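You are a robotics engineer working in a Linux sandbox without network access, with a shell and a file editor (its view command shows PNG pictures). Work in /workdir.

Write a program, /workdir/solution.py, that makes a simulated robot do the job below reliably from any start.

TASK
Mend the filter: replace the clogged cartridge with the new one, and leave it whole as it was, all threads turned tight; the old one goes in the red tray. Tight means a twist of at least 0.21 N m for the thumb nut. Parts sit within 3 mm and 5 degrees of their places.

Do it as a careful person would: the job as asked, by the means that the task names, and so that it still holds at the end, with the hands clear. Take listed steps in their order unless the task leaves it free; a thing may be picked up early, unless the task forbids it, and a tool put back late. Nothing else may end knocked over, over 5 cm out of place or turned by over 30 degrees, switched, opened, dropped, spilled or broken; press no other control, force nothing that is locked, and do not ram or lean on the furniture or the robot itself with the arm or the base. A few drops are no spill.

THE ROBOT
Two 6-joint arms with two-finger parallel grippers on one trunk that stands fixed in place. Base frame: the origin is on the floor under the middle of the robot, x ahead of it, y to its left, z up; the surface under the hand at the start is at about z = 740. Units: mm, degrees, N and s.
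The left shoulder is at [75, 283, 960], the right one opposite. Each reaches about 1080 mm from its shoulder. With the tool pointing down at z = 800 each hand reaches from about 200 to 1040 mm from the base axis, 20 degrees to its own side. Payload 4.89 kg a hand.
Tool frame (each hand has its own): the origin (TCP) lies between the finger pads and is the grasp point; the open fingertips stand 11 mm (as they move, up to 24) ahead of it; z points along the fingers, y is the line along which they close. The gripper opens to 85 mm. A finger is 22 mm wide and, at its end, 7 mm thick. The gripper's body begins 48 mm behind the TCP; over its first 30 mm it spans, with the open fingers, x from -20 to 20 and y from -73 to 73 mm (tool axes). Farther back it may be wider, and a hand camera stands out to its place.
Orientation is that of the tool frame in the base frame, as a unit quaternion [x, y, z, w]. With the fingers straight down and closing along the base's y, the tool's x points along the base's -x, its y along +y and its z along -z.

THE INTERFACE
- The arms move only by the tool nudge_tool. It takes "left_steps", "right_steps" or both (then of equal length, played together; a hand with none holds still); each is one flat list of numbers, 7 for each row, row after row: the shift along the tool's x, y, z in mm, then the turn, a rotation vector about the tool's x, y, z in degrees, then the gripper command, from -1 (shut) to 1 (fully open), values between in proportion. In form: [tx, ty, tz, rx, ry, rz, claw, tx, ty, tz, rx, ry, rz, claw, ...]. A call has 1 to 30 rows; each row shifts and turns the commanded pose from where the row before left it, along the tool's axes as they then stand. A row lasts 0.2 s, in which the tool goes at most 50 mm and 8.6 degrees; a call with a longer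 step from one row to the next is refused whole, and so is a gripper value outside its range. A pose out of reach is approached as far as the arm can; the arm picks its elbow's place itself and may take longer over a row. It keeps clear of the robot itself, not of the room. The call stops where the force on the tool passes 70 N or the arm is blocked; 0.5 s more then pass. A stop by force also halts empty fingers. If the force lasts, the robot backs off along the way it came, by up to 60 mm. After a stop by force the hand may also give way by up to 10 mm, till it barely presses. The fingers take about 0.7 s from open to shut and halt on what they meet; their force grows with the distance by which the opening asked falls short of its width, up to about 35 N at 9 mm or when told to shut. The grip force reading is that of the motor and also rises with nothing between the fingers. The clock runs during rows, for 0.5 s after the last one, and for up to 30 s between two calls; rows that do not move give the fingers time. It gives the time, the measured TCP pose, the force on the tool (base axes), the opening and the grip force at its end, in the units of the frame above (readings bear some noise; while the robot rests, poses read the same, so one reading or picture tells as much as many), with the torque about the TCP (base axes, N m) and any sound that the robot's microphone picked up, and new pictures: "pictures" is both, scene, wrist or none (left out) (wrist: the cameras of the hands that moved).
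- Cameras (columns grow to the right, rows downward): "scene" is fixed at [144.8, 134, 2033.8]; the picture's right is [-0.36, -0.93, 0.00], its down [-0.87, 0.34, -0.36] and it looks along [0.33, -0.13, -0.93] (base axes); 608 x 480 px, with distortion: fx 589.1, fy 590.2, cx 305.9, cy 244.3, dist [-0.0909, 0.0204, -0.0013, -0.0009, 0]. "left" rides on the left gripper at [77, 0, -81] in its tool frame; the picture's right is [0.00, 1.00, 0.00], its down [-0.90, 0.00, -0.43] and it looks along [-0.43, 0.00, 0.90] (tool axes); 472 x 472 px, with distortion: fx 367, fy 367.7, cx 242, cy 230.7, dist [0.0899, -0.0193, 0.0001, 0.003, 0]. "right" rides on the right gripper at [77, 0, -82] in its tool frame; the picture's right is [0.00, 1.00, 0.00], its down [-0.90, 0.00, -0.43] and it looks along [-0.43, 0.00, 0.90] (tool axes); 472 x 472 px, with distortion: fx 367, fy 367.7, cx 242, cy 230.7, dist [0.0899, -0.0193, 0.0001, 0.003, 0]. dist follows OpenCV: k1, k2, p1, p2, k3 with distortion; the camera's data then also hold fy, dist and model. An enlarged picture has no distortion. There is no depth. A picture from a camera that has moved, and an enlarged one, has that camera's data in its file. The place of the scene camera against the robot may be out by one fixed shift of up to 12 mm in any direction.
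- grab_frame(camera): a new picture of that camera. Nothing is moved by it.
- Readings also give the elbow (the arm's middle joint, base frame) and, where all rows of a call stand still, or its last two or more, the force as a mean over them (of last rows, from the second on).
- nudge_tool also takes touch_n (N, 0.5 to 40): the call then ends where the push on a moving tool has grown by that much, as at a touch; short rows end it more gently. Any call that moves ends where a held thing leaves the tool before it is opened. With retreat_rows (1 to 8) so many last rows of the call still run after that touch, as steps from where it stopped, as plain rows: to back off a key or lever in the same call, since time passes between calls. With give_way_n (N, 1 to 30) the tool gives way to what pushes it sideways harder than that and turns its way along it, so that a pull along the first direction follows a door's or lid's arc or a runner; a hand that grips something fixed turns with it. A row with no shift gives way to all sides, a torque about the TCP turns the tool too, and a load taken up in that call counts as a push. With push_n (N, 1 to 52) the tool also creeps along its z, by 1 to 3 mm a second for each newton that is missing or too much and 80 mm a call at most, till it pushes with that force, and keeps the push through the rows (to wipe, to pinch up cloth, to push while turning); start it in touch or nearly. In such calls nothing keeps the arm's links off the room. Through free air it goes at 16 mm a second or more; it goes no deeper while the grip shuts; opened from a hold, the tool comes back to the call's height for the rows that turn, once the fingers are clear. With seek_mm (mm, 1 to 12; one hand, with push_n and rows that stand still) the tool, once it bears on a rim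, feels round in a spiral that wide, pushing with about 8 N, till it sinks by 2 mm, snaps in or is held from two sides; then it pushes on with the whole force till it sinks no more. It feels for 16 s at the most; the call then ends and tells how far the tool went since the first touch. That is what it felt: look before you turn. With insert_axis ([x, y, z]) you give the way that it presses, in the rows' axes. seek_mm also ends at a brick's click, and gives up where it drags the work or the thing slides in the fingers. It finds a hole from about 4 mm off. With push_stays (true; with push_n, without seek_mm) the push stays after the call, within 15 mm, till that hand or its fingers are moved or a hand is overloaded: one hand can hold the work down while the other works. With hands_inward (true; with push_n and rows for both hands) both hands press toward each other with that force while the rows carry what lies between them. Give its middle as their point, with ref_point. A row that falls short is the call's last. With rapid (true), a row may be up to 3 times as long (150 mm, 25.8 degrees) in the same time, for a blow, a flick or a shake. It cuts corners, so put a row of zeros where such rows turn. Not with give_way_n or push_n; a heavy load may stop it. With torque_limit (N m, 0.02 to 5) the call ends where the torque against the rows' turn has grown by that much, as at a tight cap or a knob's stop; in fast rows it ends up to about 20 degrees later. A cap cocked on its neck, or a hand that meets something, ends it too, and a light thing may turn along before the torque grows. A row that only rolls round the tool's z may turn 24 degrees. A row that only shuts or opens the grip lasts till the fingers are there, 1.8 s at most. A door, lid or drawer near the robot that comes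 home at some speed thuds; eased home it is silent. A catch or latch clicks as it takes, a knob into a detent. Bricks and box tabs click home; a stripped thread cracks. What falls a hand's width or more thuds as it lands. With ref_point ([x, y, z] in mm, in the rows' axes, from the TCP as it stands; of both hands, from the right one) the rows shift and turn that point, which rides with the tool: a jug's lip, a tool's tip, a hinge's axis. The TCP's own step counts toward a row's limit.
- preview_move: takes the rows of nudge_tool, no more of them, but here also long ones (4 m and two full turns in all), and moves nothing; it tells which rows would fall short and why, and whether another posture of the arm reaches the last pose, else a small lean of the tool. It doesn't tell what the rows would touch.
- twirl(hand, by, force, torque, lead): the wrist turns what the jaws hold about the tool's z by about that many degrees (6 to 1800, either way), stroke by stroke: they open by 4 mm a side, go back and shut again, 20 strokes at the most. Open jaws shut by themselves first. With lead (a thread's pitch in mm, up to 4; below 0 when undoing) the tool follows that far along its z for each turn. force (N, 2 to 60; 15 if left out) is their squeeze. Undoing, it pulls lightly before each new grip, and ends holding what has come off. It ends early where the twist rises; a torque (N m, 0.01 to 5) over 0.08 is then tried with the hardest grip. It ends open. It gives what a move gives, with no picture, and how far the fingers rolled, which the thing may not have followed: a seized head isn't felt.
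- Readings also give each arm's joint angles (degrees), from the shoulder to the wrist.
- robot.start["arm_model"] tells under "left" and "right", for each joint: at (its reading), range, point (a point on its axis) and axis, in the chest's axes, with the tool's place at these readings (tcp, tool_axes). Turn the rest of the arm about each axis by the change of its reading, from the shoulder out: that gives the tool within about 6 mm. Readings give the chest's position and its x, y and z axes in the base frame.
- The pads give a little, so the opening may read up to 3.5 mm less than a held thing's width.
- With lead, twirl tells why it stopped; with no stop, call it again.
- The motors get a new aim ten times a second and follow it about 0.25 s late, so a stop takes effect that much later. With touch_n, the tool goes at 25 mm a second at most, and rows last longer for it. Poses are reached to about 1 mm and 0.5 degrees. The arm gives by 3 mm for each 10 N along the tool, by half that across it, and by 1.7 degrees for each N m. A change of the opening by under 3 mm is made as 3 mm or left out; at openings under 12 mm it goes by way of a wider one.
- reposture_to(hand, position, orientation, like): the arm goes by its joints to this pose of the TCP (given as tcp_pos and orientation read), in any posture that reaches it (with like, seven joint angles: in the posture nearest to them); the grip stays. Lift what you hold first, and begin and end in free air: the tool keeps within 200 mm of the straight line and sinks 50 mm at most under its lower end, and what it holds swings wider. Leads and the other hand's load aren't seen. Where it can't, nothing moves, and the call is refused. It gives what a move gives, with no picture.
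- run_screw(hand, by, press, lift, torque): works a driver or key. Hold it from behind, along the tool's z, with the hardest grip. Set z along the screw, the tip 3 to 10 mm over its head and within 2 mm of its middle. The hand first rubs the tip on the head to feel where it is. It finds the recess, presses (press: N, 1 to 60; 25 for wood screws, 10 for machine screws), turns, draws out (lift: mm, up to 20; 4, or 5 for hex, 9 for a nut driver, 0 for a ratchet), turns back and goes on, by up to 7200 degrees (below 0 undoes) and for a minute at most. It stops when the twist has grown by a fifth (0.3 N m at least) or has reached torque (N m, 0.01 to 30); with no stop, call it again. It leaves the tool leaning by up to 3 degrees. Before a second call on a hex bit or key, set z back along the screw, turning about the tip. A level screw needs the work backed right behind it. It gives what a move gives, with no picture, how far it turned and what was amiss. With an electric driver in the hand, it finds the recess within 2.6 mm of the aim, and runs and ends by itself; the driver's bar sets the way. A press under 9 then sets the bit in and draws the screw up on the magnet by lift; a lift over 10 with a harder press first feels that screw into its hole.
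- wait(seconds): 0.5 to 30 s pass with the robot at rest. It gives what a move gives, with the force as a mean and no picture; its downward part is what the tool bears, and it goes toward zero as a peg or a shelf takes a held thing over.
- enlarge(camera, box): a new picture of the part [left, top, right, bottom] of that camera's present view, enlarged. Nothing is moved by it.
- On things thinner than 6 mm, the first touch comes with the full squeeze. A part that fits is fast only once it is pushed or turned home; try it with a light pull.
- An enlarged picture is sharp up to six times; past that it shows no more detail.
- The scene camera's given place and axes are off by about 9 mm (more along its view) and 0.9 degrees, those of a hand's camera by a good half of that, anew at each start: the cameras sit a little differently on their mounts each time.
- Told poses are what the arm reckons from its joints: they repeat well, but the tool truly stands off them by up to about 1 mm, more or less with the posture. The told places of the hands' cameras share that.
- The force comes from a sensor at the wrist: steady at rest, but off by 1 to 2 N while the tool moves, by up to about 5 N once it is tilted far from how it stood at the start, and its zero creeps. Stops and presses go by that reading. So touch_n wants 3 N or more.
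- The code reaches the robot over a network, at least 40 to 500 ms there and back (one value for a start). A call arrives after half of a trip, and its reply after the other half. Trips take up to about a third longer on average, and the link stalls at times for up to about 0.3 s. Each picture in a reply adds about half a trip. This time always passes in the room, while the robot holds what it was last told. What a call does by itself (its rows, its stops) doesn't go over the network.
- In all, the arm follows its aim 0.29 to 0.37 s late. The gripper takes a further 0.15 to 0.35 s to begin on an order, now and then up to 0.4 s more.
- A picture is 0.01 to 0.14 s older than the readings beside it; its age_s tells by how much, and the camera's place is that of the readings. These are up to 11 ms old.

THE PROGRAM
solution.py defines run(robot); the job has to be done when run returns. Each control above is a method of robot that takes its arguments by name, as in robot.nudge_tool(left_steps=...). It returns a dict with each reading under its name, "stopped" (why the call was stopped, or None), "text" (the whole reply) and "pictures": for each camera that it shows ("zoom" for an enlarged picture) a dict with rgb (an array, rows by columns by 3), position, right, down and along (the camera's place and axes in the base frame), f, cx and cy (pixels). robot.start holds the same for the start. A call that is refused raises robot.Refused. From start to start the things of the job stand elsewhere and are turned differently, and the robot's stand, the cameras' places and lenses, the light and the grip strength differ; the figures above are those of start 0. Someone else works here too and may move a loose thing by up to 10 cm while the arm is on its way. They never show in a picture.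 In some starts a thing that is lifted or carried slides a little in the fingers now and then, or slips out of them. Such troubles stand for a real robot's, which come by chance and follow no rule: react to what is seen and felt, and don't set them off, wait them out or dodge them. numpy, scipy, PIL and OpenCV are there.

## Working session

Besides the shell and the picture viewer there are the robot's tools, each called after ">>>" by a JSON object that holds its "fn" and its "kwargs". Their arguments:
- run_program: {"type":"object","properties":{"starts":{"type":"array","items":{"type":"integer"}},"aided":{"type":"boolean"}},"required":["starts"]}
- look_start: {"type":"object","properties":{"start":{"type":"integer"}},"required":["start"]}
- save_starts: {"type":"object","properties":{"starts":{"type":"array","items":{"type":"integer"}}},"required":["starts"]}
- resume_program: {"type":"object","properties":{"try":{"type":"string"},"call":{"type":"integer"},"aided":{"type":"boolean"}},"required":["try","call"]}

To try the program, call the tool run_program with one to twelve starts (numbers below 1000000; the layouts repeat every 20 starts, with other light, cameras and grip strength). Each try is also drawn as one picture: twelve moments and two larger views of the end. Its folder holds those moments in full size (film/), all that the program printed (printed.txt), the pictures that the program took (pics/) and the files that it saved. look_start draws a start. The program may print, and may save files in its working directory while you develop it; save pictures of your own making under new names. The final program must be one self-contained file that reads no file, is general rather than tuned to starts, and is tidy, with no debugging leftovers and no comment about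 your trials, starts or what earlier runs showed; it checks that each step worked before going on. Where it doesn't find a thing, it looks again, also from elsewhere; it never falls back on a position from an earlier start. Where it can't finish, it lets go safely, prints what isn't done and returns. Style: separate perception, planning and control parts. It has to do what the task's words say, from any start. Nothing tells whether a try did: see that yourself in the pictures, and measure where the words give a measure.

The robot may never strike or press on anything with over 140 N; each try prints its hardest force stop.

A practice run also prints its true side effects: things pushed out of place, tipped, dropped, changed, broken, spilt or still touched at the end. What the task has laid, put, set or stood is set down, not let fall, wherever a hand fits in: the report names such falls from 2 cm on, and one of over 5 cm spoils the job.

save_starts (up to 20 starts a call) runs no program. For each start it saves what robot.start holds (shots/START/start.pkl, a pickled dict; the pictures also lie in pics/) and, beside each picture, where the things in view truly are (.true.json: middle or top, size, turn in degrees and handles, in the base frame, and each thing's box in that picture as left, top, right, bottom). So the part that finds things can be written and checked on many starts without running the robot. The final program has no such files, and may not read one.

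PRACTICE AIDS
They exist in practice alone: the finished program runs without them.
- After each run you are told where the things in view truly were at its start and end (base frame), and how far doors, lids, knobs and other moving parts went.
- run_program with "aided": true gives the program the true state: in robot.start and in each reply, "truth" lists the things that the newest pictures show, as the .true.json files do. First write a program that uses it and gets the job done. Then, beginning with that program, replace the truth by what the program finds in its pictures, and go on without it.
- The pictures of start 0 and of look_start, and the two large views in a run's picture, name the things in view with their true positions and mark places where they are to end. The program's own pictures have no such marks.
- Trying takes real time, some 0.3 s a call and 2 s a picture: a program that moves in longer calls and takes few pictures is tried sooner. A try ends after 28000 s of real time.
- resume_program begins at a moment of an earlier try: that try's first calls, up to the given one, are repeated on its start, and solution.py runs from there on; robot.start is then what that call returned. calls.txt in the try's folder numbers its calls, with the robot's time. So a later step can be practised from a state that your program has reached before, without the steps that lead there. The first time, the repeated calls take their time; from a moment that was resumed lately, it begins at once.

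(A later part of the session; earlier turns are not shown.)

```bash
cd /workdir; cat src/c_plan.py src/d_arm.py
```

```text
# ---------------------------------------------------------------------------------------------
# Planning
# ---------------------------------------------------------------------------------------------

YAW_RANGE = 125.0  # the wrist can take any yaw within this, anywhere over the bench
TRAVEL = 195.0     # heights over the bench top: of an empty hand's TCP on its way,
CARRY = 157.0      # of a carried thing's underside,
OVERVIEW = 330.0   # and of the TCP for a wide view
TIP_FROM, TIP_TO = 60.0, -30.0  # the tool's tilts before and after a quarter turn of what it holds


def tool_pose(point, yaw, tilt=0.0):
    """The tool pointing down, turned by yaw about the vertical, then tilted about its closing line, camera upward."""
    return pose(point, (0, 0, yaw)) @ pose(turn=(0, 180 + tilt, 0))


def forward(yaw):
    """The level direction in which the tool's x, and its camera, stand out."""
    return tool_pose((0, 0, 0), yaw)[:3, 0]


def rows_between(poses, claw):
    """The flat list of rows that leads the tool through these poses."""
    rows = []
    for before, after in zip(poses, poses[1:]):
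        change = np.linalg.inv(before) @ after
        rows += [*change[:3, 3], *Rotation.from_matrix(change[:3, :3]).as_rotvec(degrees=True), claw]
    return [float(value) for value in rows]


def straight_way(start, end, step, turn=8.0, pivot=(0, 0, 0)):
    """Poses from one (x, y, z, yaw, tilt) to another, without the first; the pivot, a tool's point, goes straight."""
    first, last = (np.r_[apply(tool_pose(state[:3], *state[3:]), pivot), state[3:]] for state in (start, end))
    change = last - first
    count = max(1, math.ceil(np.linalg.norm(change[:3]) / step), math.ceil(np.linalg.norm(change[3:]) / turn))
    return [tool_pose(state[:3], *state[3:]) @ pose(np.negative(pivot))
            for state in np.linspace(first, last, count + 1)[1:]]


def yaws_like(yaw, period):
    """The yaws that are as good as this one and that the wrist can take."""
    return [yaw + k * period for k in range(-24, 25) if abs(yaw + k * period) <= YAW_RANGE]


def nearest(options, wanted):
    return min(options, key=lambda option: abs(option - wanted))


def postures(part, level):
    """The ways in which a part can rest at this level with its middle over the origin, in lists of like ones."""
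    def resting(turn, yaws):
        turned = pose(turn=turn) @ pose((0, 0, -part.middle))
        return [pose((0, 0, level - bottom_of(part, turned)), (0, 0, yaw)) @ turned for yaw in yaws]

    if part is TRAY:
        return [resting((0, 0, 0), range(0, 90, 10))]
    if part is BAR:
        return [resting((0, 0, 0), range(0, 180, 10)), resting((90, 0, 0), range(0, 180, 5))]
    if part in (SLEEVE, LID):  # these look the same either way up
        return [resting((0, 0, 0), [0]), resting((0, 90, 0), range(0, 180, 10))]
    return [resting((0, 0, 0), [0]), resting((0, 180, 0), [0]), resting((0, 90, 0), range(0, 360, 15))]


@lru_cache
def hand_points(opening):
    """Points on the hand's surface, in the tool's frame; those behind the fingers lie a little proud of it."""
    inner, tip = opening / 2, fingertip(opening)
    flank = [(inner, tip), (inner + 7, tip), (inner + 12, tip - 22), (inner + 19, tip - 34), (inner + 27, -28)]
    fingers = [(x, side * y, z) for x in (-11, 0, 11) for y, z in flank for side in (-1, 1)]
    body = [(x, y, -45) for x in range(-24, 25, 12) for y in range(-78, 79, 12)]
    camera = [(x, y, -58) for x in range(36, 109, 12) for y in range(-24, 25, 12)]
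    wrist = [cylinder(44 if z < 170 else 62, -z, -z - 12)[::2] for z in range(76, 340, 24)]
    return np.concatenate([fingers, body, camera, *wrist])


@dataclass(frozen=True, eq=False)
class Grasp:
    point: np.ndarray  # of the TCP
    yaw: float
    tilt: float
    width: float       # of the part between the fingers
    opening: float     # of the fingers on their way down
    plain: bool        # it takes an upright part from above, the way it is needed for fitting

    def is_like(self, other):
        return max(np.linalg.norm(self.point - other.point), abs(self.yaw - other.yaw), abs(self.tilt - other.tilt)) < 6


def plan_grasp(part, place, yaw, tilt=0, margin=16, shift=0, depth=12):
    """The grasp of a part at this yaw and tilt, shifted forward so far, with the fingertips so deep below its middle.

    A tilted finger takes it with its lower corner.
    """
    if is_upright(place) and (tilt, shift, depth) == (0, 0, 12):
        return Grasp(place[:3, 3] + part.grip * UP, yaw, tilt, part.width, part.width + margin, True)
    middle, across = middle_of(part, place), tool_pose((0, 0, 0), yaw)[:3, 1]
    spread = (apply(place, part.hull) - middle) @ across
    tip = middle + across * (spread.min() + spread.max()) / 2 - UP * min(depth, middle[2] - bottom_of(part, place) - 2)
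    tip += forward(yaw) * (shift + np.sign(tilt) * (-2.5 if is_lying(place) else 1))
    width = np.ptp(spread)
    point = apply(tool_pose(tip, yaw, tilt), (11 * np.sign(tilt), 0, -fingertip(width)))
    return Grasp(point, yaw, tilt, width, min(85, width + margin), False)


def grasp_options(part, place, wanted, relief, failed):
    """The ways to take a part, the best first. A lying one is best taken by its sides, with its underside forward."""
    if part is BAR:
        yaws = yaws_like(heading(place[:3, 0]), 180)
    elif is_upright(place) or is_inverted(place):
        yaws = yaws_like(wanted, 15)
    else:
        wanted = heading(place[:3, 2])
        yaws = yaws_like(wanted, 90 if is_lying(place) else 180)
    options = []
    for yaw, tilt, margin, shift, depth in product(yaws, (0, 25, -25, 45), (16, 7), (0, -1, 1), (12, 3)):
        grasp = plan_grasp(part, place, yaw, tilt, margin, shift * (40 if part is BAR else 7), depth)
        clash = relief.clash(apply(tool_pose(grasp.point, yaw, tilt), hand_points(round(grasp.opening))))
        cost = 40 * math.log1p(clash / 2) + 0.08 * abs(yaw - wanted) + 0.6 * abs(tilt) + 12 * abs(shift) - margin - depth
        cost += 12 * (abs(grasp.width - part.width) > 1.5) + 80 * sum(map(grasp.is_like, failed))
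        options.append((cost, grasp))
    return [grasp for _, grasp in sorted(options, key=lambda option: option[0])]


def can_be_tipped(part, place, yaw):
    """Whether a toppled part, held at this yaw, can be stood up by quarter turns about the fingers' closing line."""
    return part is not BAR and (is_inverted(place) or (is_lying(place) and abs(place[:3, 2] @ forward(yaw)) > 0.9))


def bench_spots(middle):
    """A grid of places on the bench round this one."""
    spots = np.array([middle + (ahead, aside, 0) for ahead in range(-110, 131, 10) for aside in range(-250, 251, 10)])
    return spots[spots[:, 0] > 345]


def parking_spots(part, middle, yaw, relief):
    """Free places for a part that leave room for the hand, the best first."""
    spots = bench_spots(middle)
    length = np.ptp(part.hull[:, 0]) - part.width
    spine = np.linspace(-length / 2, length / 2, 5)[:, None] * forward(yaw)
    room = relief.room(spots[:, None] + spine).min(1) - part.width / 2
    clash = relief.clash(spots[:, None] + apply(tool_pose((part.grip - 8) * UP, yaw), hand_points(85)))
    merit = np.minimum(room, 55) - 0.1 * np.linalg.norm(spots - middle - (90, 0, 0), axis=1)
    return [spots[k] for k in np.argsort(-merit) if room[k] > 20 and not clash[k]]


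def turning_spots(middle, relief):
    """Places and yaws where the hand has room to swing sideways for a quarter turn, the best first."""
    spots = bench_spots(middle)
    options = []
    for yaw in (-90, 90, -115, 115):
        swept = np.concatenate([apply(tool_pose(10 * UP, yaw, tilt), hand_points(85)[::3] * (1.2, 1.2, 1))
                                for tilt in (TIP_FROM, 0, TIP_TO)])
        clash = relief.clash(spots[:, None] + swept)
        room = relief.room(spots[:, None] + np.linspace(-60, 40, 5)[:, None] * forward(yaw)).min(1)
        merit = np.minimum(room, 75) - 0.05 * np.linalg.norm(spots - middle, axis=1) - 0.1 * abs(yaw)
        options += [(merit[k], spots[k], yaw) for k in np.flatnonzero((room > 50) & (clash == 0))]
    return [option[1:] for option in sorted(options, key=lambda option: -option[0])]


def search_views(near):
    """Places on the bench to look at, each with a yaw: first this one from three sides, then ever farther from it."""
    views = [(np.array([x, y]), yaw) for y in range(-600, 601, 240)
             for x, yaw in ((370, 0), (370, math.copysign(90, y)), (580, 0), (780, 0))]
    return [(near, yaw) for yaw in (0, -90, 90)] + sorted(views, key=lambda view: np.linalg.norm(view[0] - near[:2]))

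# ---------------------------------------------------------------------------------------------
# Control of one arm
# ---------------------------------------------------------------------------------------------


class Mishap(Exception):
    """A step went wrong in a way that another try may put right."""


class NotFound(Mishap):
    """A thing isn't seen anywhere."""


class Failure(Exception):
    """The job can't go on."""


class Arm:
    """One arm. Rows act on the commanded pose, so that pose is kept here as the aim."""

    def __init__(self, robot, side):
        self.robot, self.side = robot, side
        self.outward = 1 if side == "left" else -1
        model = robot.start["arm_model"][side]
        self.roll_sign = np.sign(np.dot(model["axis"][-1], model["tool_axes"][2]))
        self.roll_limit = model["range"][-1][1] - 10
        self.mount = np.eye(4)  # the camera's true pose against its told one
        self.frame = None       # the filter's frame as this arm reckons it
        self.part = None        # what the fingers hold,
        self.hold = None        # its pose in the tool's frame,
        self.width = 0.0        # and their opening round it
        self.claw = 1.0
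        self._read(robot.start)
        self.aim = self.tool.copy()

    def _read(self, reply):
        self.tool = pose(reply[f"{self.side}_tcp_pos"])
        self.tool[:3, :3] = Rotation.from_quat(reply[f"{self.side}_orientation"]).as_matrix()
        self.opening = reply[f"{self.side}_opening"]
        self.lift_force = reply[f"{self.side}_contact_force"][2]
        self.twist = reply[f"{self.side}_moment"][2]  # grows as the hand meets resistance turning clockwise
        self.wrist = self.roll_sign * reply[f"{self.side}_joint angles"][-1]  # grows clockwise from above

    @property
    def state(self):
        """The aim as (x, y, z, yaw, tilt), with the yaw counted the way the wrist is wound."""
        yaw = wrap(heading(self.aim[:3, 1]) - 90 + self.wrist) - self.wrist
        pointing = tool_pose((0, 0, 0), yaw)[:3, :3].T @ self.aim[:3, 2]
        return np.r_[self.aim[:3, 3], yaw, math.degrees(math.atan2(pointing[0], pointing[2]))]

    @property
    def point(self):
        return self.aim[:3, 3].copy()

    @property
    def bench(self):
        return BENCH if self.frame is None else self.frame[2, 3]

    @property
    def load(self):
        """The pose of the held part."""
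        return self.tool @ self.hold

    @property
    def underside(self):
        """The height of the held part's lowest point."""
        return bottom_of(self.part, self.load)

    def _nudge(self, poses, **options):
        reply = self.robot.nudge_tool(**{f"{self.side}_steps": rows_between([self.aim] + poses, self.claw)}, **options)
        self._read(reply)
        stopped = reply["stopped"]
        if self.part and (self.opening < self.width - 7 or "left the tool" in (stopped or "")):
            self.part, self.aim = None, self.tool.copy()
            raise Mishap("it slipped out of the fingers")
        return stopped

    def follow(self, poses, pause=0, **limit):
        """Lead the aim through these poses. Tells whether the given limit, a touch or a torque, ended the way early."""
        poses = list(poses) + [poses[-1]] * pause
        for first in range(0, len(poses), 30):
            chunk = poses[first:first + 30]
            if self._nudge(chunk, **limit):
                self.aim = self.tool.copy()
                if not limit:
                    raise Mishap("the arm was held up")
                return True
            self.aim = chunk[-1].copy()
        return False

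    def go(self, point, yaw=None, tilt=None, step=45.0, pivot=(0, 0, 0), pause=0, **limit):
        start = self.state
        end = np.r_[point, start[3] if yaw is None else yaw, start[4] if tilt is None else tilt]
        return self.follow(straight_way(start, end, step, pivot=pivot), pause, **limit)

    def rise(self, by, **options):
        return self.go(self.point + by * UP, **options)

    def travel(self, point, yaw, tilt=0.0):
        """Go up and across to a point, or to as low over it as is clear of all that stands on the bench."""
        clear = self.bench + TRAVEL
        if self.part:
            clear = max(clear - 12, self.bench + CARRY + self.tool[2, 3] - self.underside)
        if self.point[2] < clear - 3:
            self.rise(clear - self.point[2], step=18 if self.part else 30)
        target = np.r_[point[:2], max(clear, point[2])]
        for _ in range(3):
            self.go(target, yaw, tilt, step=25 if self.part else 45)
            self.aim = self.tool.copy()
            if np.linalg.norm(self.point - target) < 3:
                return
        raise Mishap("the arm doesn't get there")

    def carry(self, point, yaw):
        """Bring the load's middle over a point, with the tool tilted as it is."""
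        tilt = round(self.state[4] / 5) * 5
        self.travel(point - apply(tool_pose((0, 0, 0), yaw, tilt), middle_of(self.part, self.hold)) * (1, 1, 0), yaw, tilt)

    def settle(self, point, offset=(0, 0, 0)):
        """In free air, bring a point of the tool's frame closely over this point, going by the readings."""
        for _ in range(2):
            error = (point - apply(self.tool, offset)) * (1, 1, 0)
            if np.linalg.norm(error) < 0.6:
                return
            self.aim[:2, 3] = self.tool[:2, 3]
            self.go(self.point + error, step=10)

    def can_reach(self, *states):
        """Whether the arm can go through these (x, y, z, yaw, tilt) one after the other."""
        states = [self.state] + [np.asarray(state, float) for state in states]
        way = [place for start, end in zip(states, states[1:]) for place in straight_way(start, end, 300, 60)]
        reply = self.robot.preview_move(**{f"{self.side}_steps": rows_between([self.aim] + way, self.claw)})
        return "fall short" not in reply["text"]

    def roll(self, angle, rate=24.0, advance=0.0, pause=0, **limit):
        """Turn clockwise about the tool's z, going ahead by so much on the way."""
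        count = max(1, math.ceil(abs(angle) / (rate - 0.01)))
        shares = np.arange(1, count + 1) / count
        return self.follow([self.aim @ pose((0, 0, advance * s), (0, 0, angle * s)) for s in shares], pause, **limit)

    def wind_to(self, wrist):
        self.roll(wrist - self.wrist)

    def open_to(self, opening):
        self.part = None
        self.claw = float(np.clip(opening / 42.5 - 1, -1, 1))
        if abs(self.opening - opening) > 1.5:
            self.follow([self.aim])

    def close_on(self, width, slack=4.0):
        """Shut the fingers; tells whether they hold something about as wide as this."""
        self.claw = -1.0
        self.follow([self.aim])
        self.width = self.opening
        return -slack < self.opening - width < slack - 1.5

    def seek(self, width):
        """Let the held part feel its way off a rim and into its seat."""
        self._nudge([self.aim] * 2, push_n=6, seek_mm=width)
        self.aim = self.tool.copy()

    def look(self, past_load=False):
        picture = self.robot.grab_frame(camera=self.side)["pictures"][self.side]
        view = View(picture, self.tool, self.opening, self.mount)
        if past_load and self.part:
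            view.hide(apply(self.load, self.part.hull))
        return view

    def regauge(self, way=-UP, offsets=(0, 6, 12, 18)):
        """Look how the load sits in the fingers, in which it may have slid."""
        hold = gauge(self.look(), self.part, self.hold, way, offsets)
        if hold is not None:
            self.hold = hold

    def lower(self, level, clear):
        """Lower the load, by touch from the clear height on; gives how far it stays over the level."""
        if self.underside > clear + 5:
            self.rise(clear - self.underside, step=15)
        if self.underside > level + 15:
            self.regauge()
        touched = self.underside > level + 15 and self.rise(level + 6 - self.underside, step=5, touch_n=4)
        if not (touched or self.rise(level - 22 - self.underside, step=2, touch_n=4)):
            raise Mishap("it doesn't come to bear")
        if abs(self.underside - level) > 2:
            self.regauge()
        return self.underside - level

    def release(self):
        self.open_to(self.width + 16)
        self.rise(70, step=15)

    def knock_over(self):
        """Let go of a part that stands on its edge, and push it over with one finger."""
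        top = apply(self.load, self.part.hull)[:, 2].max()
        self.open_to(72)
        self.rise(top - 7 + fingertip(72) - self.tool[2, 3], step=5)
        self.go(self.point + 48 * self.aim[:3, 1] * (1, 1, 0), step=4, touch_n=10)
        self.rise(70, step=15)

    def tip_over(self, part, place, yaw):
        """Give a part that rests between the fingers a quarter turn, its forward side down; ends holding it."""
        self.open_to(part.width + 5)
        point = plan_grasp(part, place, yaw, TIP_FROM).point
        if self.go(point, yaw, TIP_FROM, step=5, pivot=(0, 0, fingertip(part.width)), touch_n=12):
            raise Mishap("the hand has no room to tilt")
        if not self.close_on(part.width):
            raise Mishap("the fingers lost it while tilting")
        self.part, self.hold = part, np.linalg.inv(self.tool) @ place
        pivot = middle_of(part, self.hold)
        swing = np.linalg.norm(part.hull - part.middle * UP, axis=1).max()
        self.rise(self.bench + swing + 15 - apply(self.aim, pivot)[2], step=8)
        point = apply(tool_pose(apply(self.aim, pivot), yaw, TIP_TO), -pivot)
        if self.go(point, yaw, TIP_TO, pivot=pivot, touch_n=12):
            raise Mishap("the hand has no room to tilt")
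        self.lower(self.bench, self.bench + 40)
```

```bash
cd /workdir; sed -n 1,300p src/e_job.py
```

```text
# ---------------------------------------------------------------------------------------------
# The job
# ---------------------------------------------------------------------------------------------

TIGHT = 0.36         # the twist that the nuts are given,
TIGHT_ENOUGH = 0.28  # and the least that will do if the fingers slip: a third more than is asked
TRIES = 12


@dataclass(eq=False)
class Item:
    """A loose part of the filter, and what is known of it."""
    part: Part
    seat: tuple               # in the filter's frame
    rim: float                # height of the first thing that it may meet on its way down to the seat
    seated: bool = True
    place: np.ndarray = None  # its pose where it was last known to be, off its seat
    spot: np.ndarray = None   # a free place on the bench for it
    in_doubt: bool = False    # it has to be put down and taken afresh before it is fitted
    failed: list = field(default_factory=list)  # grasps that didn't get it
    rise: float = 0.0         # of a nut: how far up its thread it is,
    free_run: float = 0.0     # and the turn from its seat that its thread is known to last


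class Job:
    def __init__(self, robot):
        self.left, self.right = Arm(robot, "left"), Arm(robot, "right")
        self.arm = self.right   # the one at work
        self.main = self.right  # the one on the tray's side
        self.in_hand = None     # the item that is being handled
        self.nuts = [Item(NUT, (side * STUD_OFFSET, 0, NUT_SEAT), STUD_TIP) for side in (-1, 1)]
        self.bar = Item(BAR, (0, 0, BAR_SEAT), STUD_TIP)
        self.lid = Item(LID, (0, 0, LID_SEAT), LID_SEAT + 8)
        self.sleeve = Item(SLEEVE, (0, 0, SEAT), SEAT + 60)
        self.old = Item(OLD, (0, 0, SEAT), SEAT + 12)
        self.new = Item(NEW, (0, 0, SEAT), SEAT + 12, seated=False)
        self.tray = Item(TRAY, (0, 0, 0), 0, seated=False)
        self.items = self.nuts + [self.bar, self.lid, self.sleeve, self.old, self.new, self.tray]

    def steps(self):
        first, second = self.nuts
        return [
            ("find the filter, the tray and the new cartridge", self.survey),
            ("take the first nut off", self.handle, first, self.park),
            ("take the second nut off", self.handle, second, self.park),
            ("take the bar off", self.handle, self.bar, self.park),
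            ("take the lid off", self.handle, self.lid, self.park),
            ("take the sleeve off", self.handle, self.sleeve, self.park),
            ("put the clogged cartridge in the tray", self.handle, self.old, self.put_in_tray),
            ("fit the new cartridge", self.handle, self.new, self.fit),
            ("fit the sleeve", self.handle, self.sleeve, self.fit),
            ("fit the lid", self.handle, self.lid, self.fit),
            ("fit the bar", self.handle, self.bar, self.fit),
            ("screw the first nut on", self.handle, first, self.screw_on),
            ("screw the second nut on", self.handle, second, self.screw_on),
            ("tighten the second nut", self.tighten, second),
            ("tighten the first nut", self.tighten, first),
            ("try the second nut again", self.tighten, second),
            ("check the filter and the tray", self.check),
        ]

    # Sharing the bench between the arms

    def rest(self, arm):
        middle = 0 if self.main.frame is None else self.main.frame[1, 3]
        point = np.array([430, arm.outward * max(420, arm.outward * middle + 350), arm.bench + OVERVIEW])
        if np.linalg.norm(arm.point - point) > 20:
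            arm.travel(point, 0)

    def other(self, arm):
        return self.left if arm is self.right else self.right

    def use(self, arm):
        self.rest(self.other(arm))
        self.arm = arm
        return arm

    def arm_for(self, point):
        """The arm with a load; else the main one, unless the point lies well over on the other one's side."""
        if self.arm.part:
            return self.arm
        return self.main if self.main.outward * point[1] > -150 else self.other(self.main)

    def seat_yaw(self, arm):
        """The yaw at which the fingers pass between the posts."""
        return nearest(yaws_like(heading(arm.frame[:3, 0]), 180), -90 * arm.outward)

    def where(self, item):
        return self.arm.frame @ pose(item.seat) if item.seated else item.place

    def solids(self, without):
        """The convex pieces of all that is known to stand on the bench."""
        result = [apply(self.arm.frame, piece) for piece in BASE_PIECES]
        for item in self.items:
            if item is not without and self.where(item) is not None:
                result += [apply(self.where(item), piece)
                           for piece in (TRAY_PIECES if item is self.tray else [item.part.hull])]
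        return result

    # Finding things

    def overlook(self, arm, point, yaw=0):
        """A wide view of the bench round this point, from as high as the arm can get there; or None."""
        self.use(arm)
        for height in (OVERVIEW, OVERVIEW - 40):
            place = np.array([max(point[0], 370), point[1], arm.bench + height])
            if arm.can_reach((*place, yaw, 0)):
                arm.travel(place, yaw)
                if not arm.part:
                    arm.open_to(85)
                return arm.look(past_load=True)
        return None

    def survey(self):
        middle = self.find_filter()
        for arm in (self.left, self.right):
            self.measure_filter(self.use(arm), middle)
            middle = arm.frame[:3, 3]
        self.tray.place = pose(middle + (0, -250, 0))
        self.search(self.tray)
        self.main = self.left if self.tray.place[1, 3] > middle[1] else self.right
        self.new.place = pose(middle - (0, 200 * self.main.outward, 0))
        self.search(self.new)
        self.new.spot = self.new.place[:3, 3]

    def find_filter(self):
        for point, yaw in search_views(np.array([500, 0])):
            view = self.overlook(self.left if point[1] >= 0 else self.right, point, yaw)
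            pair = view and find_nut_pair(view, BENCH)
            if pair:
                return (pair[0] + pair[1]) / 2
        raise Failure("the filter wasn't found")

    def measure_filter(self, arm, middle):
        """Look at the nuts from all round and touch the bar: that places both the filter and the hand's camera."""
        sightings = []
        for yaws in ((0, -120, -45, 45, 120, 0), (20, -100, -25, 65, 100, -20)):
            for yaw, height in zip(yaws, (255, 200, 225, 200, 225, 195)):
                arm.travel(np.r_[middle[:2], BENCH + height], yaw)
                view = arm.look()
                pair = find_nut_pair(view, BENCH)
                if pair:
                    sightings.append((view, pair))
            if len(sightings) >= 5:
                _, frame, error = calibrate(sightings, BENCH)
                if error < 0.8:
                    break
        else:
            raise Failure("the nuts weren't seen well enough")
        arm.travel(frame[:3, 3], heading(frame[:3, 0]) - 90)
        arm.open_to(30)
        top = NUT_SEAT + fingertip(30)
        if not (arm.rise(top + 8 - TRAVEL, step=5, touch_n=4) or arm.rise(-30, step=2, touch_n=4)):
            raise Failure("the bar wasn't felt")
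        arm.mount, arm.frame, _ = calibrate(sightings, arm.tool[2, 3] - top)
        arm.rise(TRAVEL - top, step=20)
        arm.open_to(85)

    def sight(self, view, item):
        """Where this view shows a loose item, on the bench or else on top of something; or None."""
        part, bench = item.part, self.arm.bench
        twins = [self.where(other)[:3, 3] for other in self.items if other is not item and other.part is part]
        around = cylinder(np.ptp(part.hull[:, 0]) / 2 + 15, 0, 0)
        supports = [] if item is self.tray else [solid for solid in self.solids(item) if np.ptp(solid, axis=0)[:2].min() > 20]

        def best_on(level, is_borne):
            def plausible(place):
                point = np.r_[middle_of(part, place)[:2], level]
                return is_borne(point) and all(np.linalg.norm((point - twin)[:2]) > 20 for twin in twins)

            return [(score - 0.0003 * np.linalg.norm((place - item.place)[:2, 3]), place) for rests in postures(part, level)
                    for score, place in locate(view, part, rests, plausible=plausible) if score > 0.6]

        found = best_on(bench, lambda point: view.share("bench", point + around) > 0.2)
        if all(score < 0.8 for score, _ in found):
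            for solid in supports:
                found += best_on(solid[:, 2].max(), lambda point: is_over(point, solid))
        return max(found, key=lambda sighting: sighting[0], default=(0, None))[1]

    def search(self, item):
        """Look for an item where it is expected, and then all over the bench; gives the view that shows it."""
        for point, yaw in search_views(item.place[:3, 3]):
            view = self.overlook(self.arm_for(point), point, yaw)
            place = view and self.sight(view, item)
            if place is not None:
                item.place = place
                return view
        raise NotFound(f"the {item.part.name} isn't seen anywhere")

    def free_rooms(self, item, *asides):
        """Looks at the bench in front of the filter, so far to the arm's side; gives each middle and its relief."""
        arm = self.arm
        for aside in asides:
            middle = arm.frame[:3, 3] + (-90, aside * arm.outward, 0)
            view = self.overlook(arm, middle)
            if view is not None:
                own = [apply(self.where(item), item.part.hull)]
                yield middle, Relief(view, arm.bench, middle, self.solids(item), own)

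    def choose_spot(self, item):
        arm, yaw = self.arm, self.seat_yaw(self.arm)
        for middle, relief in self.free_rooms(item, 130, 380, -150):
            for spot in parking_spots(item.part, middle, yaw, relief)[:40:4]:
                if arm.can_reach((*spot + item.part.grip * UP, yaw, 0)):
                    return spot
        raise Failure(f"there is no room to put the {item.part.name} down")

    def choose_turning_spot(self, item):
        for middle, relief in self.free_rooms(item, 330, 130, -200):
            for spot, yaw in turning_spots(middle, relief)[:200:10]:
                if self.arm.can_reach(*((*spot + 25 * UP, yaw, tilt) for tilt in (0, TIP_FROM, TIP_TO))):
                    return spot, yaw
        raise Failure(f"there is no room to stand the {item.part.name} up")

    # Taking things

    def handle(self, item, put):
        """Take an item from wherever it is and put it where it belongs, anew after each mishap."""
        self.in_hand = item
        for _ in range(TRIES):
            try:
                if self.arm.part is None:
                    self.take(item)
                if put != self.park and item.in_doubt:
                    self.park(item)
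                    self.take(item)
                put(item)
                return
            except Mishap as mishap:
                print(f"The {item.part.name}: {mishap}.")
                self.recover(item, mishap)
        raise Failure(f"the {item.part.name} couldn't be handled")

    def recover(self, item, mishap):
        """Work out where to go on from."""
        arm = self.arm
        if arm.part is None and arm.claw == -1:
            item.seated, item.place = False, pose(np.r_[arm.point[:2], arm.bench])
            arm.open_to(item.part.width + 16)
        elif arm.part is None and isinstance(mishap, NotFound):
            item.seated = True
        item.in_doubt = item.seated or arm.part is not None

    def take(self, item):
        if not item.seated:
            self.take_loose(item)
        if item.seated:
            self.use(self.main)
            if item.spot is None:
                item.spot = self.choose_spot(item)
            self.take_from_seat(item)
            item.seated, item.place = False, self.arm.load
            self.arm.rise(20, step=8)

    def reach_seat(self, item, yaw):
        """Put the open fingers round a part on the filter."""
        arm = self.use(self.main)
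        point = apply(arm.frame, item.seat) + (item.part.grip + item.rise) * UP
        arm.travel(point, yaw)
        arm.open_to(item.part.width + 26)
        if arm.go(point, step=5, touch_n=6):
            raise Mishap("the hand met something over the filter")
        return arm

    def grip(self, part, place, grasp):
        """Shut the fingers on a part, with the hand about at the planned grasp, and see how it sits in them."""
        arm = self.arm
        if not arm.close_on(grasp.width, 4 if grasp.plain else 10):
            raise Mishap("the fingers missed it")
        arm.part, arm.hold = part, np.linalg.inv(tool_pose(grasp.point, grasp.yaw, grasp.tilt)) @ place
        arm.hold = pose(apply(np.linalg.inv(arm.tool), grasp.point) * (1, 0, 1)) @ arm.hold
        arm.regauge(forward(grasp.yaw), (0, -5, 5))

    def take_from_seat(self, item):
        if item.part is NUT:
            self.unscrew(item)
        else:
            grasp = plan_grasp(item.part, self.where(item), self.seat_yaw(self.arm))
            self.reach_seat(item, grasp.yaw)
            self.grip(item.part, self.where(item), grasp)

    def choose_grasp(self, item, relief):
        options = grasp_options(item.part, item.place, self.seat_yaw(self.arm), relief, item.failed)
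        return next((grasp for grasp in options[:24] if self.arm.can_reach((*grasp.point, grasp.yaw, grasp.tilt))), options[0])

    def approach(self, item, view):
        """Look at a loose item closely and bring the open hand over it; gives the grasp to take it with."""
        part, rough = item.part, middle_of(item.part, item.place)
        arm = self.use(self.arm_for(rough))
        relief = Relief(view, arm.bench, rough, self.solids(item), [apply(item.place, part.hull)])
        yaw = self.choose_grasp(item, relief).yaw
        hover = rough + (part.grip - part.middle + 75) * UP
        hover += relief.clash(apply(tool_pose(hover - 10 * UP, yaw), hand_points(85))) * UP
        arm.travel(hover, yaw)
        arm.open_to(85)
        if arm.go(hover, step=5, touch_n=6):
            raise Mishap("the hand met something on its way down")
        place = self.sight(arm.look(), item)
        if place is not None:
```

```bash
cd /workdir; sed -n 301,560p src/e_job.py; cat src/z_dev.py dev/x3.py dev/x4.py dev/t2.py dev/vv.py dev/load.py
```

```text
            item.place = place
        if place is None or np.linalg.norm((middle_of(part, place) - rough)[:2]) > 25:
            raise Mishap("it isn't where it was seen")
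        grasp = self.choose_grasp(item, relief)
        if grasp.tilt or abs(grasp.yaw - yaw) > 20:
            arm.travel(grasp.point, grasp.yaw, grasp.tilt)
        arm.open_to(grasp.opening)
        if part is LID and is_upright(place):
            self.feel_lid(grasp)
        return plan_grasp(part, item.place, grasp.yaw, grasp.tilt) if is_inverted(item.place) else grasp

    def descend(self, item, grasp, short=0.0):
        """Lower the open hand till it is this far short of a grasp; a touch near the end is let pass."""
        arm, point = self.arm, grasp.point + short * UP
        item.failed.append(grasp)
        arm.go(np.r_[point[:2], arm.point[2]], grasp.yaw, grasp.tilt, step=10)
        if arm.go(point, step=5, touch_n=6):
            if arm.point[2] > point[2] + 5:
                raise Mishap("the hand met something on its way down")
            arm.rise(1.5)

    def feel_lid(self, grasp):
        """Pinch the lid at its very top: if it is narrow there, it lies upside down."""
        arm = self.arm
        self.descend(self.lid, grasp, 14 if grasp.tilt else 7.5)
        if not arm.close_on(LID.width):
            if arm.opening < LID.width - 13:
                raise Mishap("the fingers missed it")
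            self.lid.place = turned_over(LID, self.lid.place)
        self.lid.failed.pop()
        arm.open_to(grasp.opening)

    def pick(self, item, grasp):
        self.descend(item, grasp)
        self.grip(item.part, item.place, grasp)
        item.failed.pop()
        self.arm.rise(20, step=8)

    def take_loose(self, item):
        """Take an item from where it is seen, unless that is its seat.

        One that has toppled, or that is hemmed in, is first brought into the open and stood up.
        """
        part = item.part
        for _ in range(6):
            view = self.search(item)
            if np.linalg.norm(item.place[:2, 3] - apply(self.arm.frame, item.seat)[:2]) < 6 and is_upright(item.place):
                item.seated = item.in_doubt = True
                return
            grasp = self.approach(item, view)
            if grasp.plain:
                item.in_doubt = item.place[2, 3] > self.arm.bench + 10
                self.pick(item, grasp)
                return
            print(f"The {part.name} has to be brought into the open or stood up.")
            if can_be_tipped(part, item.place, grasp.yaw):
                spot, yaw = self.choose_turning_spot(item)
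                self.pick(item, self.approach(item, self.search(item)))
                self.stand_up(item, spot, yaw)
            else:
                self.pick(item, grasp)
                self.park(item)
        raise Mishap("it doesn't stand up")

    def stand_up(self, item, spot, yaw):
        arm, part = self.arm, item.part
        arm.carry(spot, yaw)
        arm.lower(arm.bench, arm.bench + 30)
        for _ in range(2):
            place = pose((arm.bench - arm.underside) * UP) @ arm.load
            if not can_be_tipped(part, place, yaw) or place[:3, 2] @ forward(yaw) > 0.5:
                break
            arm.tip_over(part, place, yaw)
        item.place = arm.load
        arm.release()

    # Putting things down

    def park(self, item):
        arm, yaw = self.arm, self.seat_yaw(self.arm)
        if item.spot is None or not arm.can_reach((*item.spot + item.part.grip * UP, yaw, 0)):
            item.spot = self.choose_spot(item)
        arm.carry(item.spot, yaw)
        if arm.lower(arm.bench, arm.bench + 80) > 6:
            item.spot = None
            raise Mishap("something is in the way where it was to be put down")
        item.place = arm.load
        if item.part is BAR and is_lying(item.place):
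            arm.knock_over()
        else:
            arm.release()

    def put_in_tray(self, item):
        arm = self.arm
        arm.travel(self.tray.place[:3, 3] + (50, 0, 0), 0)
        place = self.sight(arm.look(past_load=True), self.tray)
        if place is None:
            self.search(self.tray)
        else:
            self.tray.place = place
        arm.travel(self.tray.place[:3, 3], 0)
        gap = arm.lower(arm.bench + TRAY_FLOOR, arm.bench + 55)
        if abs(gap) > 5 or arm.look(past_load=True).share("red", arm.load[:3, 3] + cylinder(32, 0, 0)) < 0.7:
            raise Mishap("it isn't on the tray's floor")
        item.place = arm.load
        arm.release()

    def insert(self, item, level):
        """Bring the load down on to its seat, till its underside is at this height over the bench."""
        arm = self.arm
        seat = apply(arm.frame, item.seat)
        level, rim = arm.bench + level, arm.bench + item.rim
        arm.travel(seat, self.seat_yaw(arm))
        arm.regauge()
        over = seat - arm.tool[:3, :3] @ arm.hold[:3, 3]
        if arm.underside > rim + 30:
            arm.go(np.r_[over[:2], arm.point[2] + rim + 25 - arm.underside], step=15)
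        if not arm.go(np.r_[over[:2], arm.point[2] + rim + 5 - arm.underside], step=5, touch_n=4):
            arm.settle(seat, arm.hold[:3, 3])
        gap = arm.lower(level, arm.underside)
        for width in (3, 5):
            if gap > 2.5:
                arm.seek(width)
                gap = arm.lower(level, arm.underside)
        if abs(gap) > 2.5:
            raise Mishap(f"it stays {gap:.0f} mm over its seat")
        item.seated = True

    def fit(self, item):
        self.insert(item, item.seat[2])
        self.arm.release()
        if not self.are_seated(item):
            print("not seen on its seat")

    def are_seated(self, *items):
        """Look at the filter from the front, where its parts stand out against the bench."""
        arm = self.arm
        arm.travel(arm.frame[:3, 3] - (45, 0, 0), 0)
        arm.open_to(85)
        view = arm.look()
        return all([is_at(view, item.part, self.where(item)) for item in items])

    # The nuts

    def grip_nut(self):
        if not self.arm.close_on(NUT.width):
            raise Mishap("the fingers don't find it on its stud")

    def unscrew(self, item):
        """Undo a nut stroke by stroke, till a light pull lifts it."""
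        arm = self.reach_seat(item, 0)
        turned = 0.0
        for _ in range(14):
            arm.wind_to(arm.roll_limit)
            idle = arm.lift_force
            self.grip_nut()
            stroke = arm.wrist + arm.roll_limit
            arm.roll(-stroke, advance=-stroke / 360 * PITCH)
            item.rise = min(THREAD_LENGTH, item.rise + stroke / 360 * PITCH)
            arm.rise(3.5, step=2, pause=2)
            if arm.lift_force > idle - 3.5:
                arm.part, arm.hold = NUT, np.linalg.inv(tool_pose(NUT.grip * UP, 0))
                return
            turned += stroke
            item.free_run = max(item.free_run, turned)
            arm.rise(-3.5, step=2)
            arm.open_to(NUT.width + 10)
        raise Failure("a nut doesn't come off")

    def screw_on(self, item):
        """Set a nut on its stud and run it down till it bears on the bar."""
        arm = self.arm
        self.insert(item, NUT_SEAT + THREAD_LENGTH)
        item.rise = THREAD_LENGTH
        seat = apply(arm.frame, item.seat) + NUT.grip * UP
        arm.rise(-1.2, step=2)
        turned = 0.0
        for _ in range(14):
            stroke = arm.roll_limit - arm.wrist
            quick = turned + stroke < item.free_run + 20
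            advance = min(stroke / 360 * PITCH, item.rise)
            before = arm.wrist
            bears = arm.roll(stroke, 24 if quick else 7, advance, torque_limit=0.15 if quick else 0.08)
            turned += arm.wrist - before
            item.rise -= advance
            arm.open_to(NUT.width + 10)
            if bears and turned < item.free_run - 90:
                raise Mishap("it binds on its thread")
            if bears:
                item.rise = 0.0
                return
            arm.go(seat + item.rise * UP)
            arm.wind_to(-arm.roll_limit)
            self.grip_nut()
        raise Mishap("it doesn't run down")

    def tighten(self, item):
        """Turn a nut on in small steps till the wrist feels the full twist."""
        arm = self.reach_seat(item, 90 * -self.main.outward)
        for _ in range(3):
            arm.wind_to(-100)
            arm.roll(0, pause=2)
            idle, twist, firm_steps = arm.twist, 0.0, 0
            self.grip_nut()
            while twist < TIGHT and firm_steps < 10 and arm.wrist < 100:
                arm.roll(float(np.clip((TIGHT - twist) / 0.06, 1.5, 5)), pause=2)
                twist = arm.twist - idle
                firm_steps += twist > TIGHT_ENOUGH
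            arm.open_to(NUT.width + 16)
            if firm_steps:
                return
        raise Failure("a nut doesn't come tight")

    # The end

    def is_in_tray(self, item):
        return abs(middle_of(item.part, np.linalg.inv(self.tray.place) @ item.place)[:2]).max() < 60

    def check(self):
        """See that the clogged cartridge is still in the tray, and the filter whole."""
        self.search(self.tray)
        self.search(self.old)
        if not self.is_in_tray(self.old):
            self.handle(self.old, self.put_in_tray)
        self.use(self.main)
        if not self.are_seated(self.bar, *self.nuts):
            raise Failure("the filter doesn't look whole")

    def let_go(self):
        if self.arm.part:
            self.park(self.in_hand)
        elif self.arm.claw == -1:
            self.arm.open_to(self.arm.opening + 16)


def run(robot):
    job = Job(robot)
    steps = job.steps()
    troubles = (Failure, Mishap, robot.Refused)
    try:
        while steps:
            _, step, *arguments = steps[0]
            step(*arguments)
            del steps[0]
        print("The filter is mended.")
    except troubles as reason:
        print(f"Stopped: {reason}. Not done: {'; '.join(step[0] for step in steps)}.")
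        with suppress(*troubles):
            job.let_go()
    for arm in (job.arm, job.other(job.arm)):
        with suppress(*troubles):
            job.rest(arm)


# ======== development only ========
import builtins, pickle, traceback, time as _time
np.set_printoptions(suppress=True, precision=2, linewidth=250)
_log = open('log.txt', 'w')
_S = dict(n=0, t=0.0, calls=0, truth=[])
def log(*a): builtins.print(*a, file=_log, flush=True)
def print(*a): log('##', *a); builtins.print(f"[{_S['t']:.0f}]", *a)
def _wrap(owner, name, show=lambda r: r, before=None):
    f = getattr(owner, name) if owner else globals()[name]
    def g(*a, **k):
        if before: log('>>', name, before(*a, **k))
        r = f(*a, **k)
        if show: log('  =', name, show(r))
        return r
    setattr(owner, name, g) if owner else globals().__setitem__(name, g)
class _Robot:
    def __init__(s, r): s.r = r; s.start = r.start; s.Refused = r.Refused
    def __getattr__(s, name):
        def f(**k):
            _S['calls'] += 1
            r = getattr(s.r, name)(**k)
            _S['t'] = r.get('clock', _S['t']); _S['last'] = r if name == 'grab_frame' else _S.get('last')
            if 'left_contact_force' in r: _S['read'] = r
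            if name == 'preview_move' and 'short' in r['text']: log('    preview', r['text'][:200].replace('\n', ' | '))
            if name == 'nudge_tool':
                for l in r['text'].split('\n'):
                    if 'sound' in l or 'hear' in l: log('    SOUND', l[:150])
            return r
        return f
_follow = Arm.follow
def _state(s): return f"#{_S['calls']} t{_S['t']:.0f} {s.side[0]} {s.tool[:3,3]} yaw {s.state[3]:.0f} tilt {s.state[4]:.0f} w {s.wrist:.0f} d {(s.aim-s.tool)[:3,3]} op {s.opening} F {_S['read'][s.side+'_contact_force']} Mz {s.twist} {(_S['read']['stopped'] or '').split('):')[-1][:40]}"
def _f(s, poses, pause=0, **limit):
    try: return _follow(s, poses, pause, **limit)
    finally: log('   ', _state(s), limit or '')
Arm.follow = _f
_seek = Arm.seek
def _sk(s, w):
    try: return _seek(s, w)
    finally: log('    SEEK', _state(s), (_S['read']['stopped'] or '').split('):')[-1][40:])
Arm.seek = _sk
_vinit = View.__init__
def _vi(s, picture, tool, opening, mount):
    _vinit(s, picture, tool, opening, mount)
    _S['n'] += 1; truth = _S['last'].get('truth', [])
    p = dict(picture); p.update(tcp=tool[:3, 3], R=tool[:3, :3], opening=opening, mount=mount, truth=truth)
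    pickle.dump(p, open(f"v{_S['n']:03d}.pkl", 'wb'))
    log(f"    VIEW v{_S['n']:03d} #{_S['calls']}", '; '.join(f"{t['name'].split()[0][:3]}{t['name'].split()[-1][:3]} {np.array(t['centre']).astype(int).tolist()}" + (f" tilt {t['tilt']}" if t['tilt'] else '') for t in truth if 'centre' in t and t['name'] != 'leaflet' and np.linalg.norm(np.array(t['centre'][:2]) - tool[:2, 3]) < 130))
View.__init__ = _vi
_pl = lambda T: None if T is None else f"{T[:3,3]} z-axis {T[:3,2]} yaw {heading(T[:3,0]):.1f}"
_gauge = gauge; _is_at = is_at
def gauge(view, part, hold, way, offsets):
    r = _gauge(view, part, hold, way, offsets); log('  = gauge', part.name, 'was', hold[:3, 3], 'now', None if r is None else r[:3, 3]); return r
def is_at(view, part, place):
    score, found = slide_fit(view, part, place)
    log(f'  = is_at {part.name} score {score:.2f} off {(found - place)[:3, 3]}')
    return _is_at(view, part, place)
_wrap(None, 'calibrate', lambda r: f"mount {r[0][:3,3]} frame {_pl(r[1])} err {r[2]:.2f}")
_wrap(Job, 'choose_grasp', lambda g: f'yaw {g.yaw:.0f} tilt {g.tilt} width {g.width:.0f} open {g.opening:.0f} plain {g.plain}')
_wrap(Job, 'sight', _pl)
_wrap(Arm, 'lower', lambda r: round(r, 1))
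for _n in ('choose_spot', 'choose_turning_spot'): _wrap(Job, _n)
for _n in ('take', 'park', 'put_in_tray', 'insert', 'screw_on', 'tighten', 'stand_up'): _wrap(Job, _n, None, lambda s, item, *a, **k: item.part.name)
_run = run
def run(robot):
    try: _run(_Robot(robot))
    except Exception: print(traceback.format_exc()[-900:])
    builtins.print('time', _S['t'], 'calls', _S['calls'])

# dev: injected drops
import random
_D = dict(left=None, item=None)
_NAMES = {'lid': 'filter lid', 'sleeve': 'clear sleeve'}
DROP_P = globals().get('DROP_P', 0.6)
_handle = Job.handle
def _h(self, item, put):
    if 'rng' not in _D: _D['rng'] = random.Random(int(self.left.frame[0, 3] * 1000 + self.new.place[1, 3] * 77))
    r = _D['rng']
    _D['left'] = r.uniform(10, 380) if r.random() < DROP_P else None
    _D['job'] = self
    _handle(self, item, put)
Job.handle = _h
_nudge0 = Arm._nudge
def _nd(s, poses, **options):
    if s.part and _D['left'] is not None and not options:
        prev = s.aim
        for k, p in enumerate(poses):
            _D['left'] -= np.linalg.norm((p - prev)[:3, 3]); prev = p
            if _D['left'] < 0:
                _D['left'] = None
                part = s.part; way = [s.aim] + list(poses[:k + 3])
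                rows = np.array(rows_between(way, -1.0)).reshape(-1, 7); rows[max(0, k - 1):, 6] = (part.width + 8) / 42.5 - 1
                s._read(s.robot.nudge_tool(**{f"{s.side}_steps": rows.ravel().tolist()}))
                s.robot.wait(seconds=2); s.robot.grab_frame(camera='scene')
                T = [t for t in _S['last'].get('truth', []) if t['name'] == _NAMES.get(part.name, part.name) and 'centre' in t]
                rel = lambda p: np.round(np.array(p) - s.frame[:3, 3]).astype(int).tolist()
                log('DROP', part.name, 'from', rel(s.load[:3, 3]), '->', [(rel(t['centre']), t['tilt']) for t in T])
                s.part, s.aim = None, s.tool.copy()
                raise Mishap("DROPPED")
    return _nudge0(s, poses, **options)
Arm._nudge = _nd
def print(*a):
    log('##', *a)
    if 'Stopped' in str(a[0]) or 'mended' in str(a[0]) or 'Error' in str(a[0]): builtins.print(f"[{_S['t']:.0f}]", str(a[0])[-900:] if 'Error' in str(a[0]) else str(a[0])[:130])
def _hh(self, item, put):
    try: _h(self, item, put)
    except Failure as f:
        if not globals().get('SKIP'): raise
        log('## FAILED', f); builtins.print('FAILED', f); _D['left'] = None
        with suppress(Mishap, Failure): self.let_go()
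        item.seated = False
        if item.place is None: item.place = pose((900, 900, 740))
    else: log('## HANDLED', item.part.name)
Job.handle = _hh

# dev: only the taking apart and the new cartridge, every part dropped
SKIP = True; DROP_P = 1.0; TRIES = 6
_steps = Job.steps
Job.steps = lambda self: _steps(self)[:8]
from load import *
class FakeArm: pass
def job_for(v,X,Y,seated=('nut1','bar','lid','sleeve','old')):
    j=Job.__new__(Job); R=type('R',(),dict(start=pickle.load(open('/workdir/shots/5/start.pkl','rb'))))
    Job.__init__(j,R); j.right.frame=j.left.frame=pose((X,Y,740),(0,0,90)); j.tray.place=pose((X+55,Y-300,738)); return j
if __name__=='__main__':
    v=view('/workdir/runs/015_start5/v020'); j=job_for(v,483,-50)
    a,b=j.nuts; a.seated=b.seated=False; a.place=pose((441,-220,740)); b.place=pose((372,-170,740))
    t=time.time(); p=j.sight(v,b); print(p[:3,3],lean(p),time.time()-t)
    t=time.time(); r=Relief(v,740,p[:3,3],j.solids(b),[apply(p,NUT.hull)]); o=grasp_options(NUT,p,90,r,[]); print(time.time()-t)
    for g in o[:6]: print(g,r.clash(apply(tool_pose(g.point,g.yaw,g.tilt),hand_points(g.opening))))
    v2=view('/workdir/runs/015_start5/v022'); m=np.array([393,-380,740.]); t=time.time(); r2=Relief(v2,740,m,j.solids(b),[apply(p,NUT.hull)]); print(turning_spots(m,r2)[:2],parking_spots(BAR,m,90,r2)[:2],time.time()-t)
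    sheet([cv2.resize(cv2.applyColorMap(np.clip(x.heights-735,0,255).astype(np.uint8),cv2.COLORMAP_JET),(472,472)) for x in (r,r2)]+[draw(v),draw(v2)],scale=.7)
# usage: vv.py run n1 n2 ... [c] : montage of logged views (c = add class maps)
from load import *
d='/workdir/runs/'+sys.argv[1]; ims=[]
for n in sys.argv[2:]:
    if n=='c': continue
    if '/' in n: d='/workdir/runs/'+n.split('/')[0]; n=n.split('/')[1]
    v=view(f'{d}/v{int(n):03d}'); im=draw(v); cv2.putText(im,n,(12,28),0,0.7,(0,255,255),2); ims.append(im)
    if 'c' in sys.argv: ims.append(classes(v))
sheet(ims,cols=min(4,len(ims)),scale=0.75)
import glob,pickle,time,sys
for _f in sorted(glob.glob('/workdir/src/[a-y]_*.py')): exec(compile(open(_f).read(),_f,'exec'))
np.set_printoptions(suppress=True,precision=2,linewidth=220)
def toolof(p):
    if 'tcp' in p:
        T=np.eye(4); T[:3,:3]=p['R']; T[:3,3]=p['tcp']; return T
    C=np.eye(4); C[:3,:3]=np.column_stack([p['right'],p['down'],p['along']]); C[:3,3]=p['position']
    M=np.eye(4); M[:3,:3]=np.column_stack([[0,1,0],[-.903,0,-.43],[-.43,0,.903]]); M[:3,3]=[77,0,-82]
    return C@np.linalg.inv(M)
def view(path,mount=None,opening=None):
    p=pickle.load(open(path+'.pkl','rb')); v=View(p,toolof(p),opening or p.get('opening',85),p.get('mount',np.eye(4)) if mount is None else mount); v.p=p; v.tool=toolof(p); return v
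def true(p,name): return [np.array(t['centre']) for t in p['truth'] if t['name']==name and 'centre' in t]
COL={'bench':(90,90,60),'black':(0,255,0),'pale':(255,255,255),'blue':(0,0,255),'red':(255,0,0),'brown':(140,60,140),'orange':(255,160,0)}
def classes(v):
    im=np.zeros(v.rgb.shape,np.uint8); im[v.seen==0]=(40,40,40)
    for k,c in COL.items(): im[v.masks[k]>0]=c
    return im
def draw(v,items=(),s=1):
    im=cv2.resize(np.clip(v.rgb,0,255).astype(np.uint8),None,fx=s,fy=s,interpolation=cv2.INTER_CUBIC)
    for part,place in items:
        for sh in part.shapes:
            _,px,_=v.outline(apply(place,sh.points),96)
            for q in px: cv2.circle(im,tuple(((q+.5)*s-.5).round().astype(int).tolist()),0 if s==1 else 1,(0,255,0),-1)
    for c in cv2.findContours(v.seen,cv2.RETR_LIST,cv2.CHAIN_APPROX_NONE)[0]: cv2.drawContours(im,[(c*s).astype(np.int32)],-1,(255,0,255),1)
    return im
def sheet(ims,cols=4,name='/workdir/v.png',scale=1):
    ims=list(ims)+[np.zeros_like(ims[0])]*(-len(ims)%cols)
    W=np.vstack([np.hstack(ims[i:i+cols]) for i in range(0,len(ims),cols)])
    if scale!=1: W=cv2.resize(W,None,fx=scale,fy=scale,interpolation=cv2.INTER_AREA)
    cv2.imwrite(name,W[...,::-1])
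```

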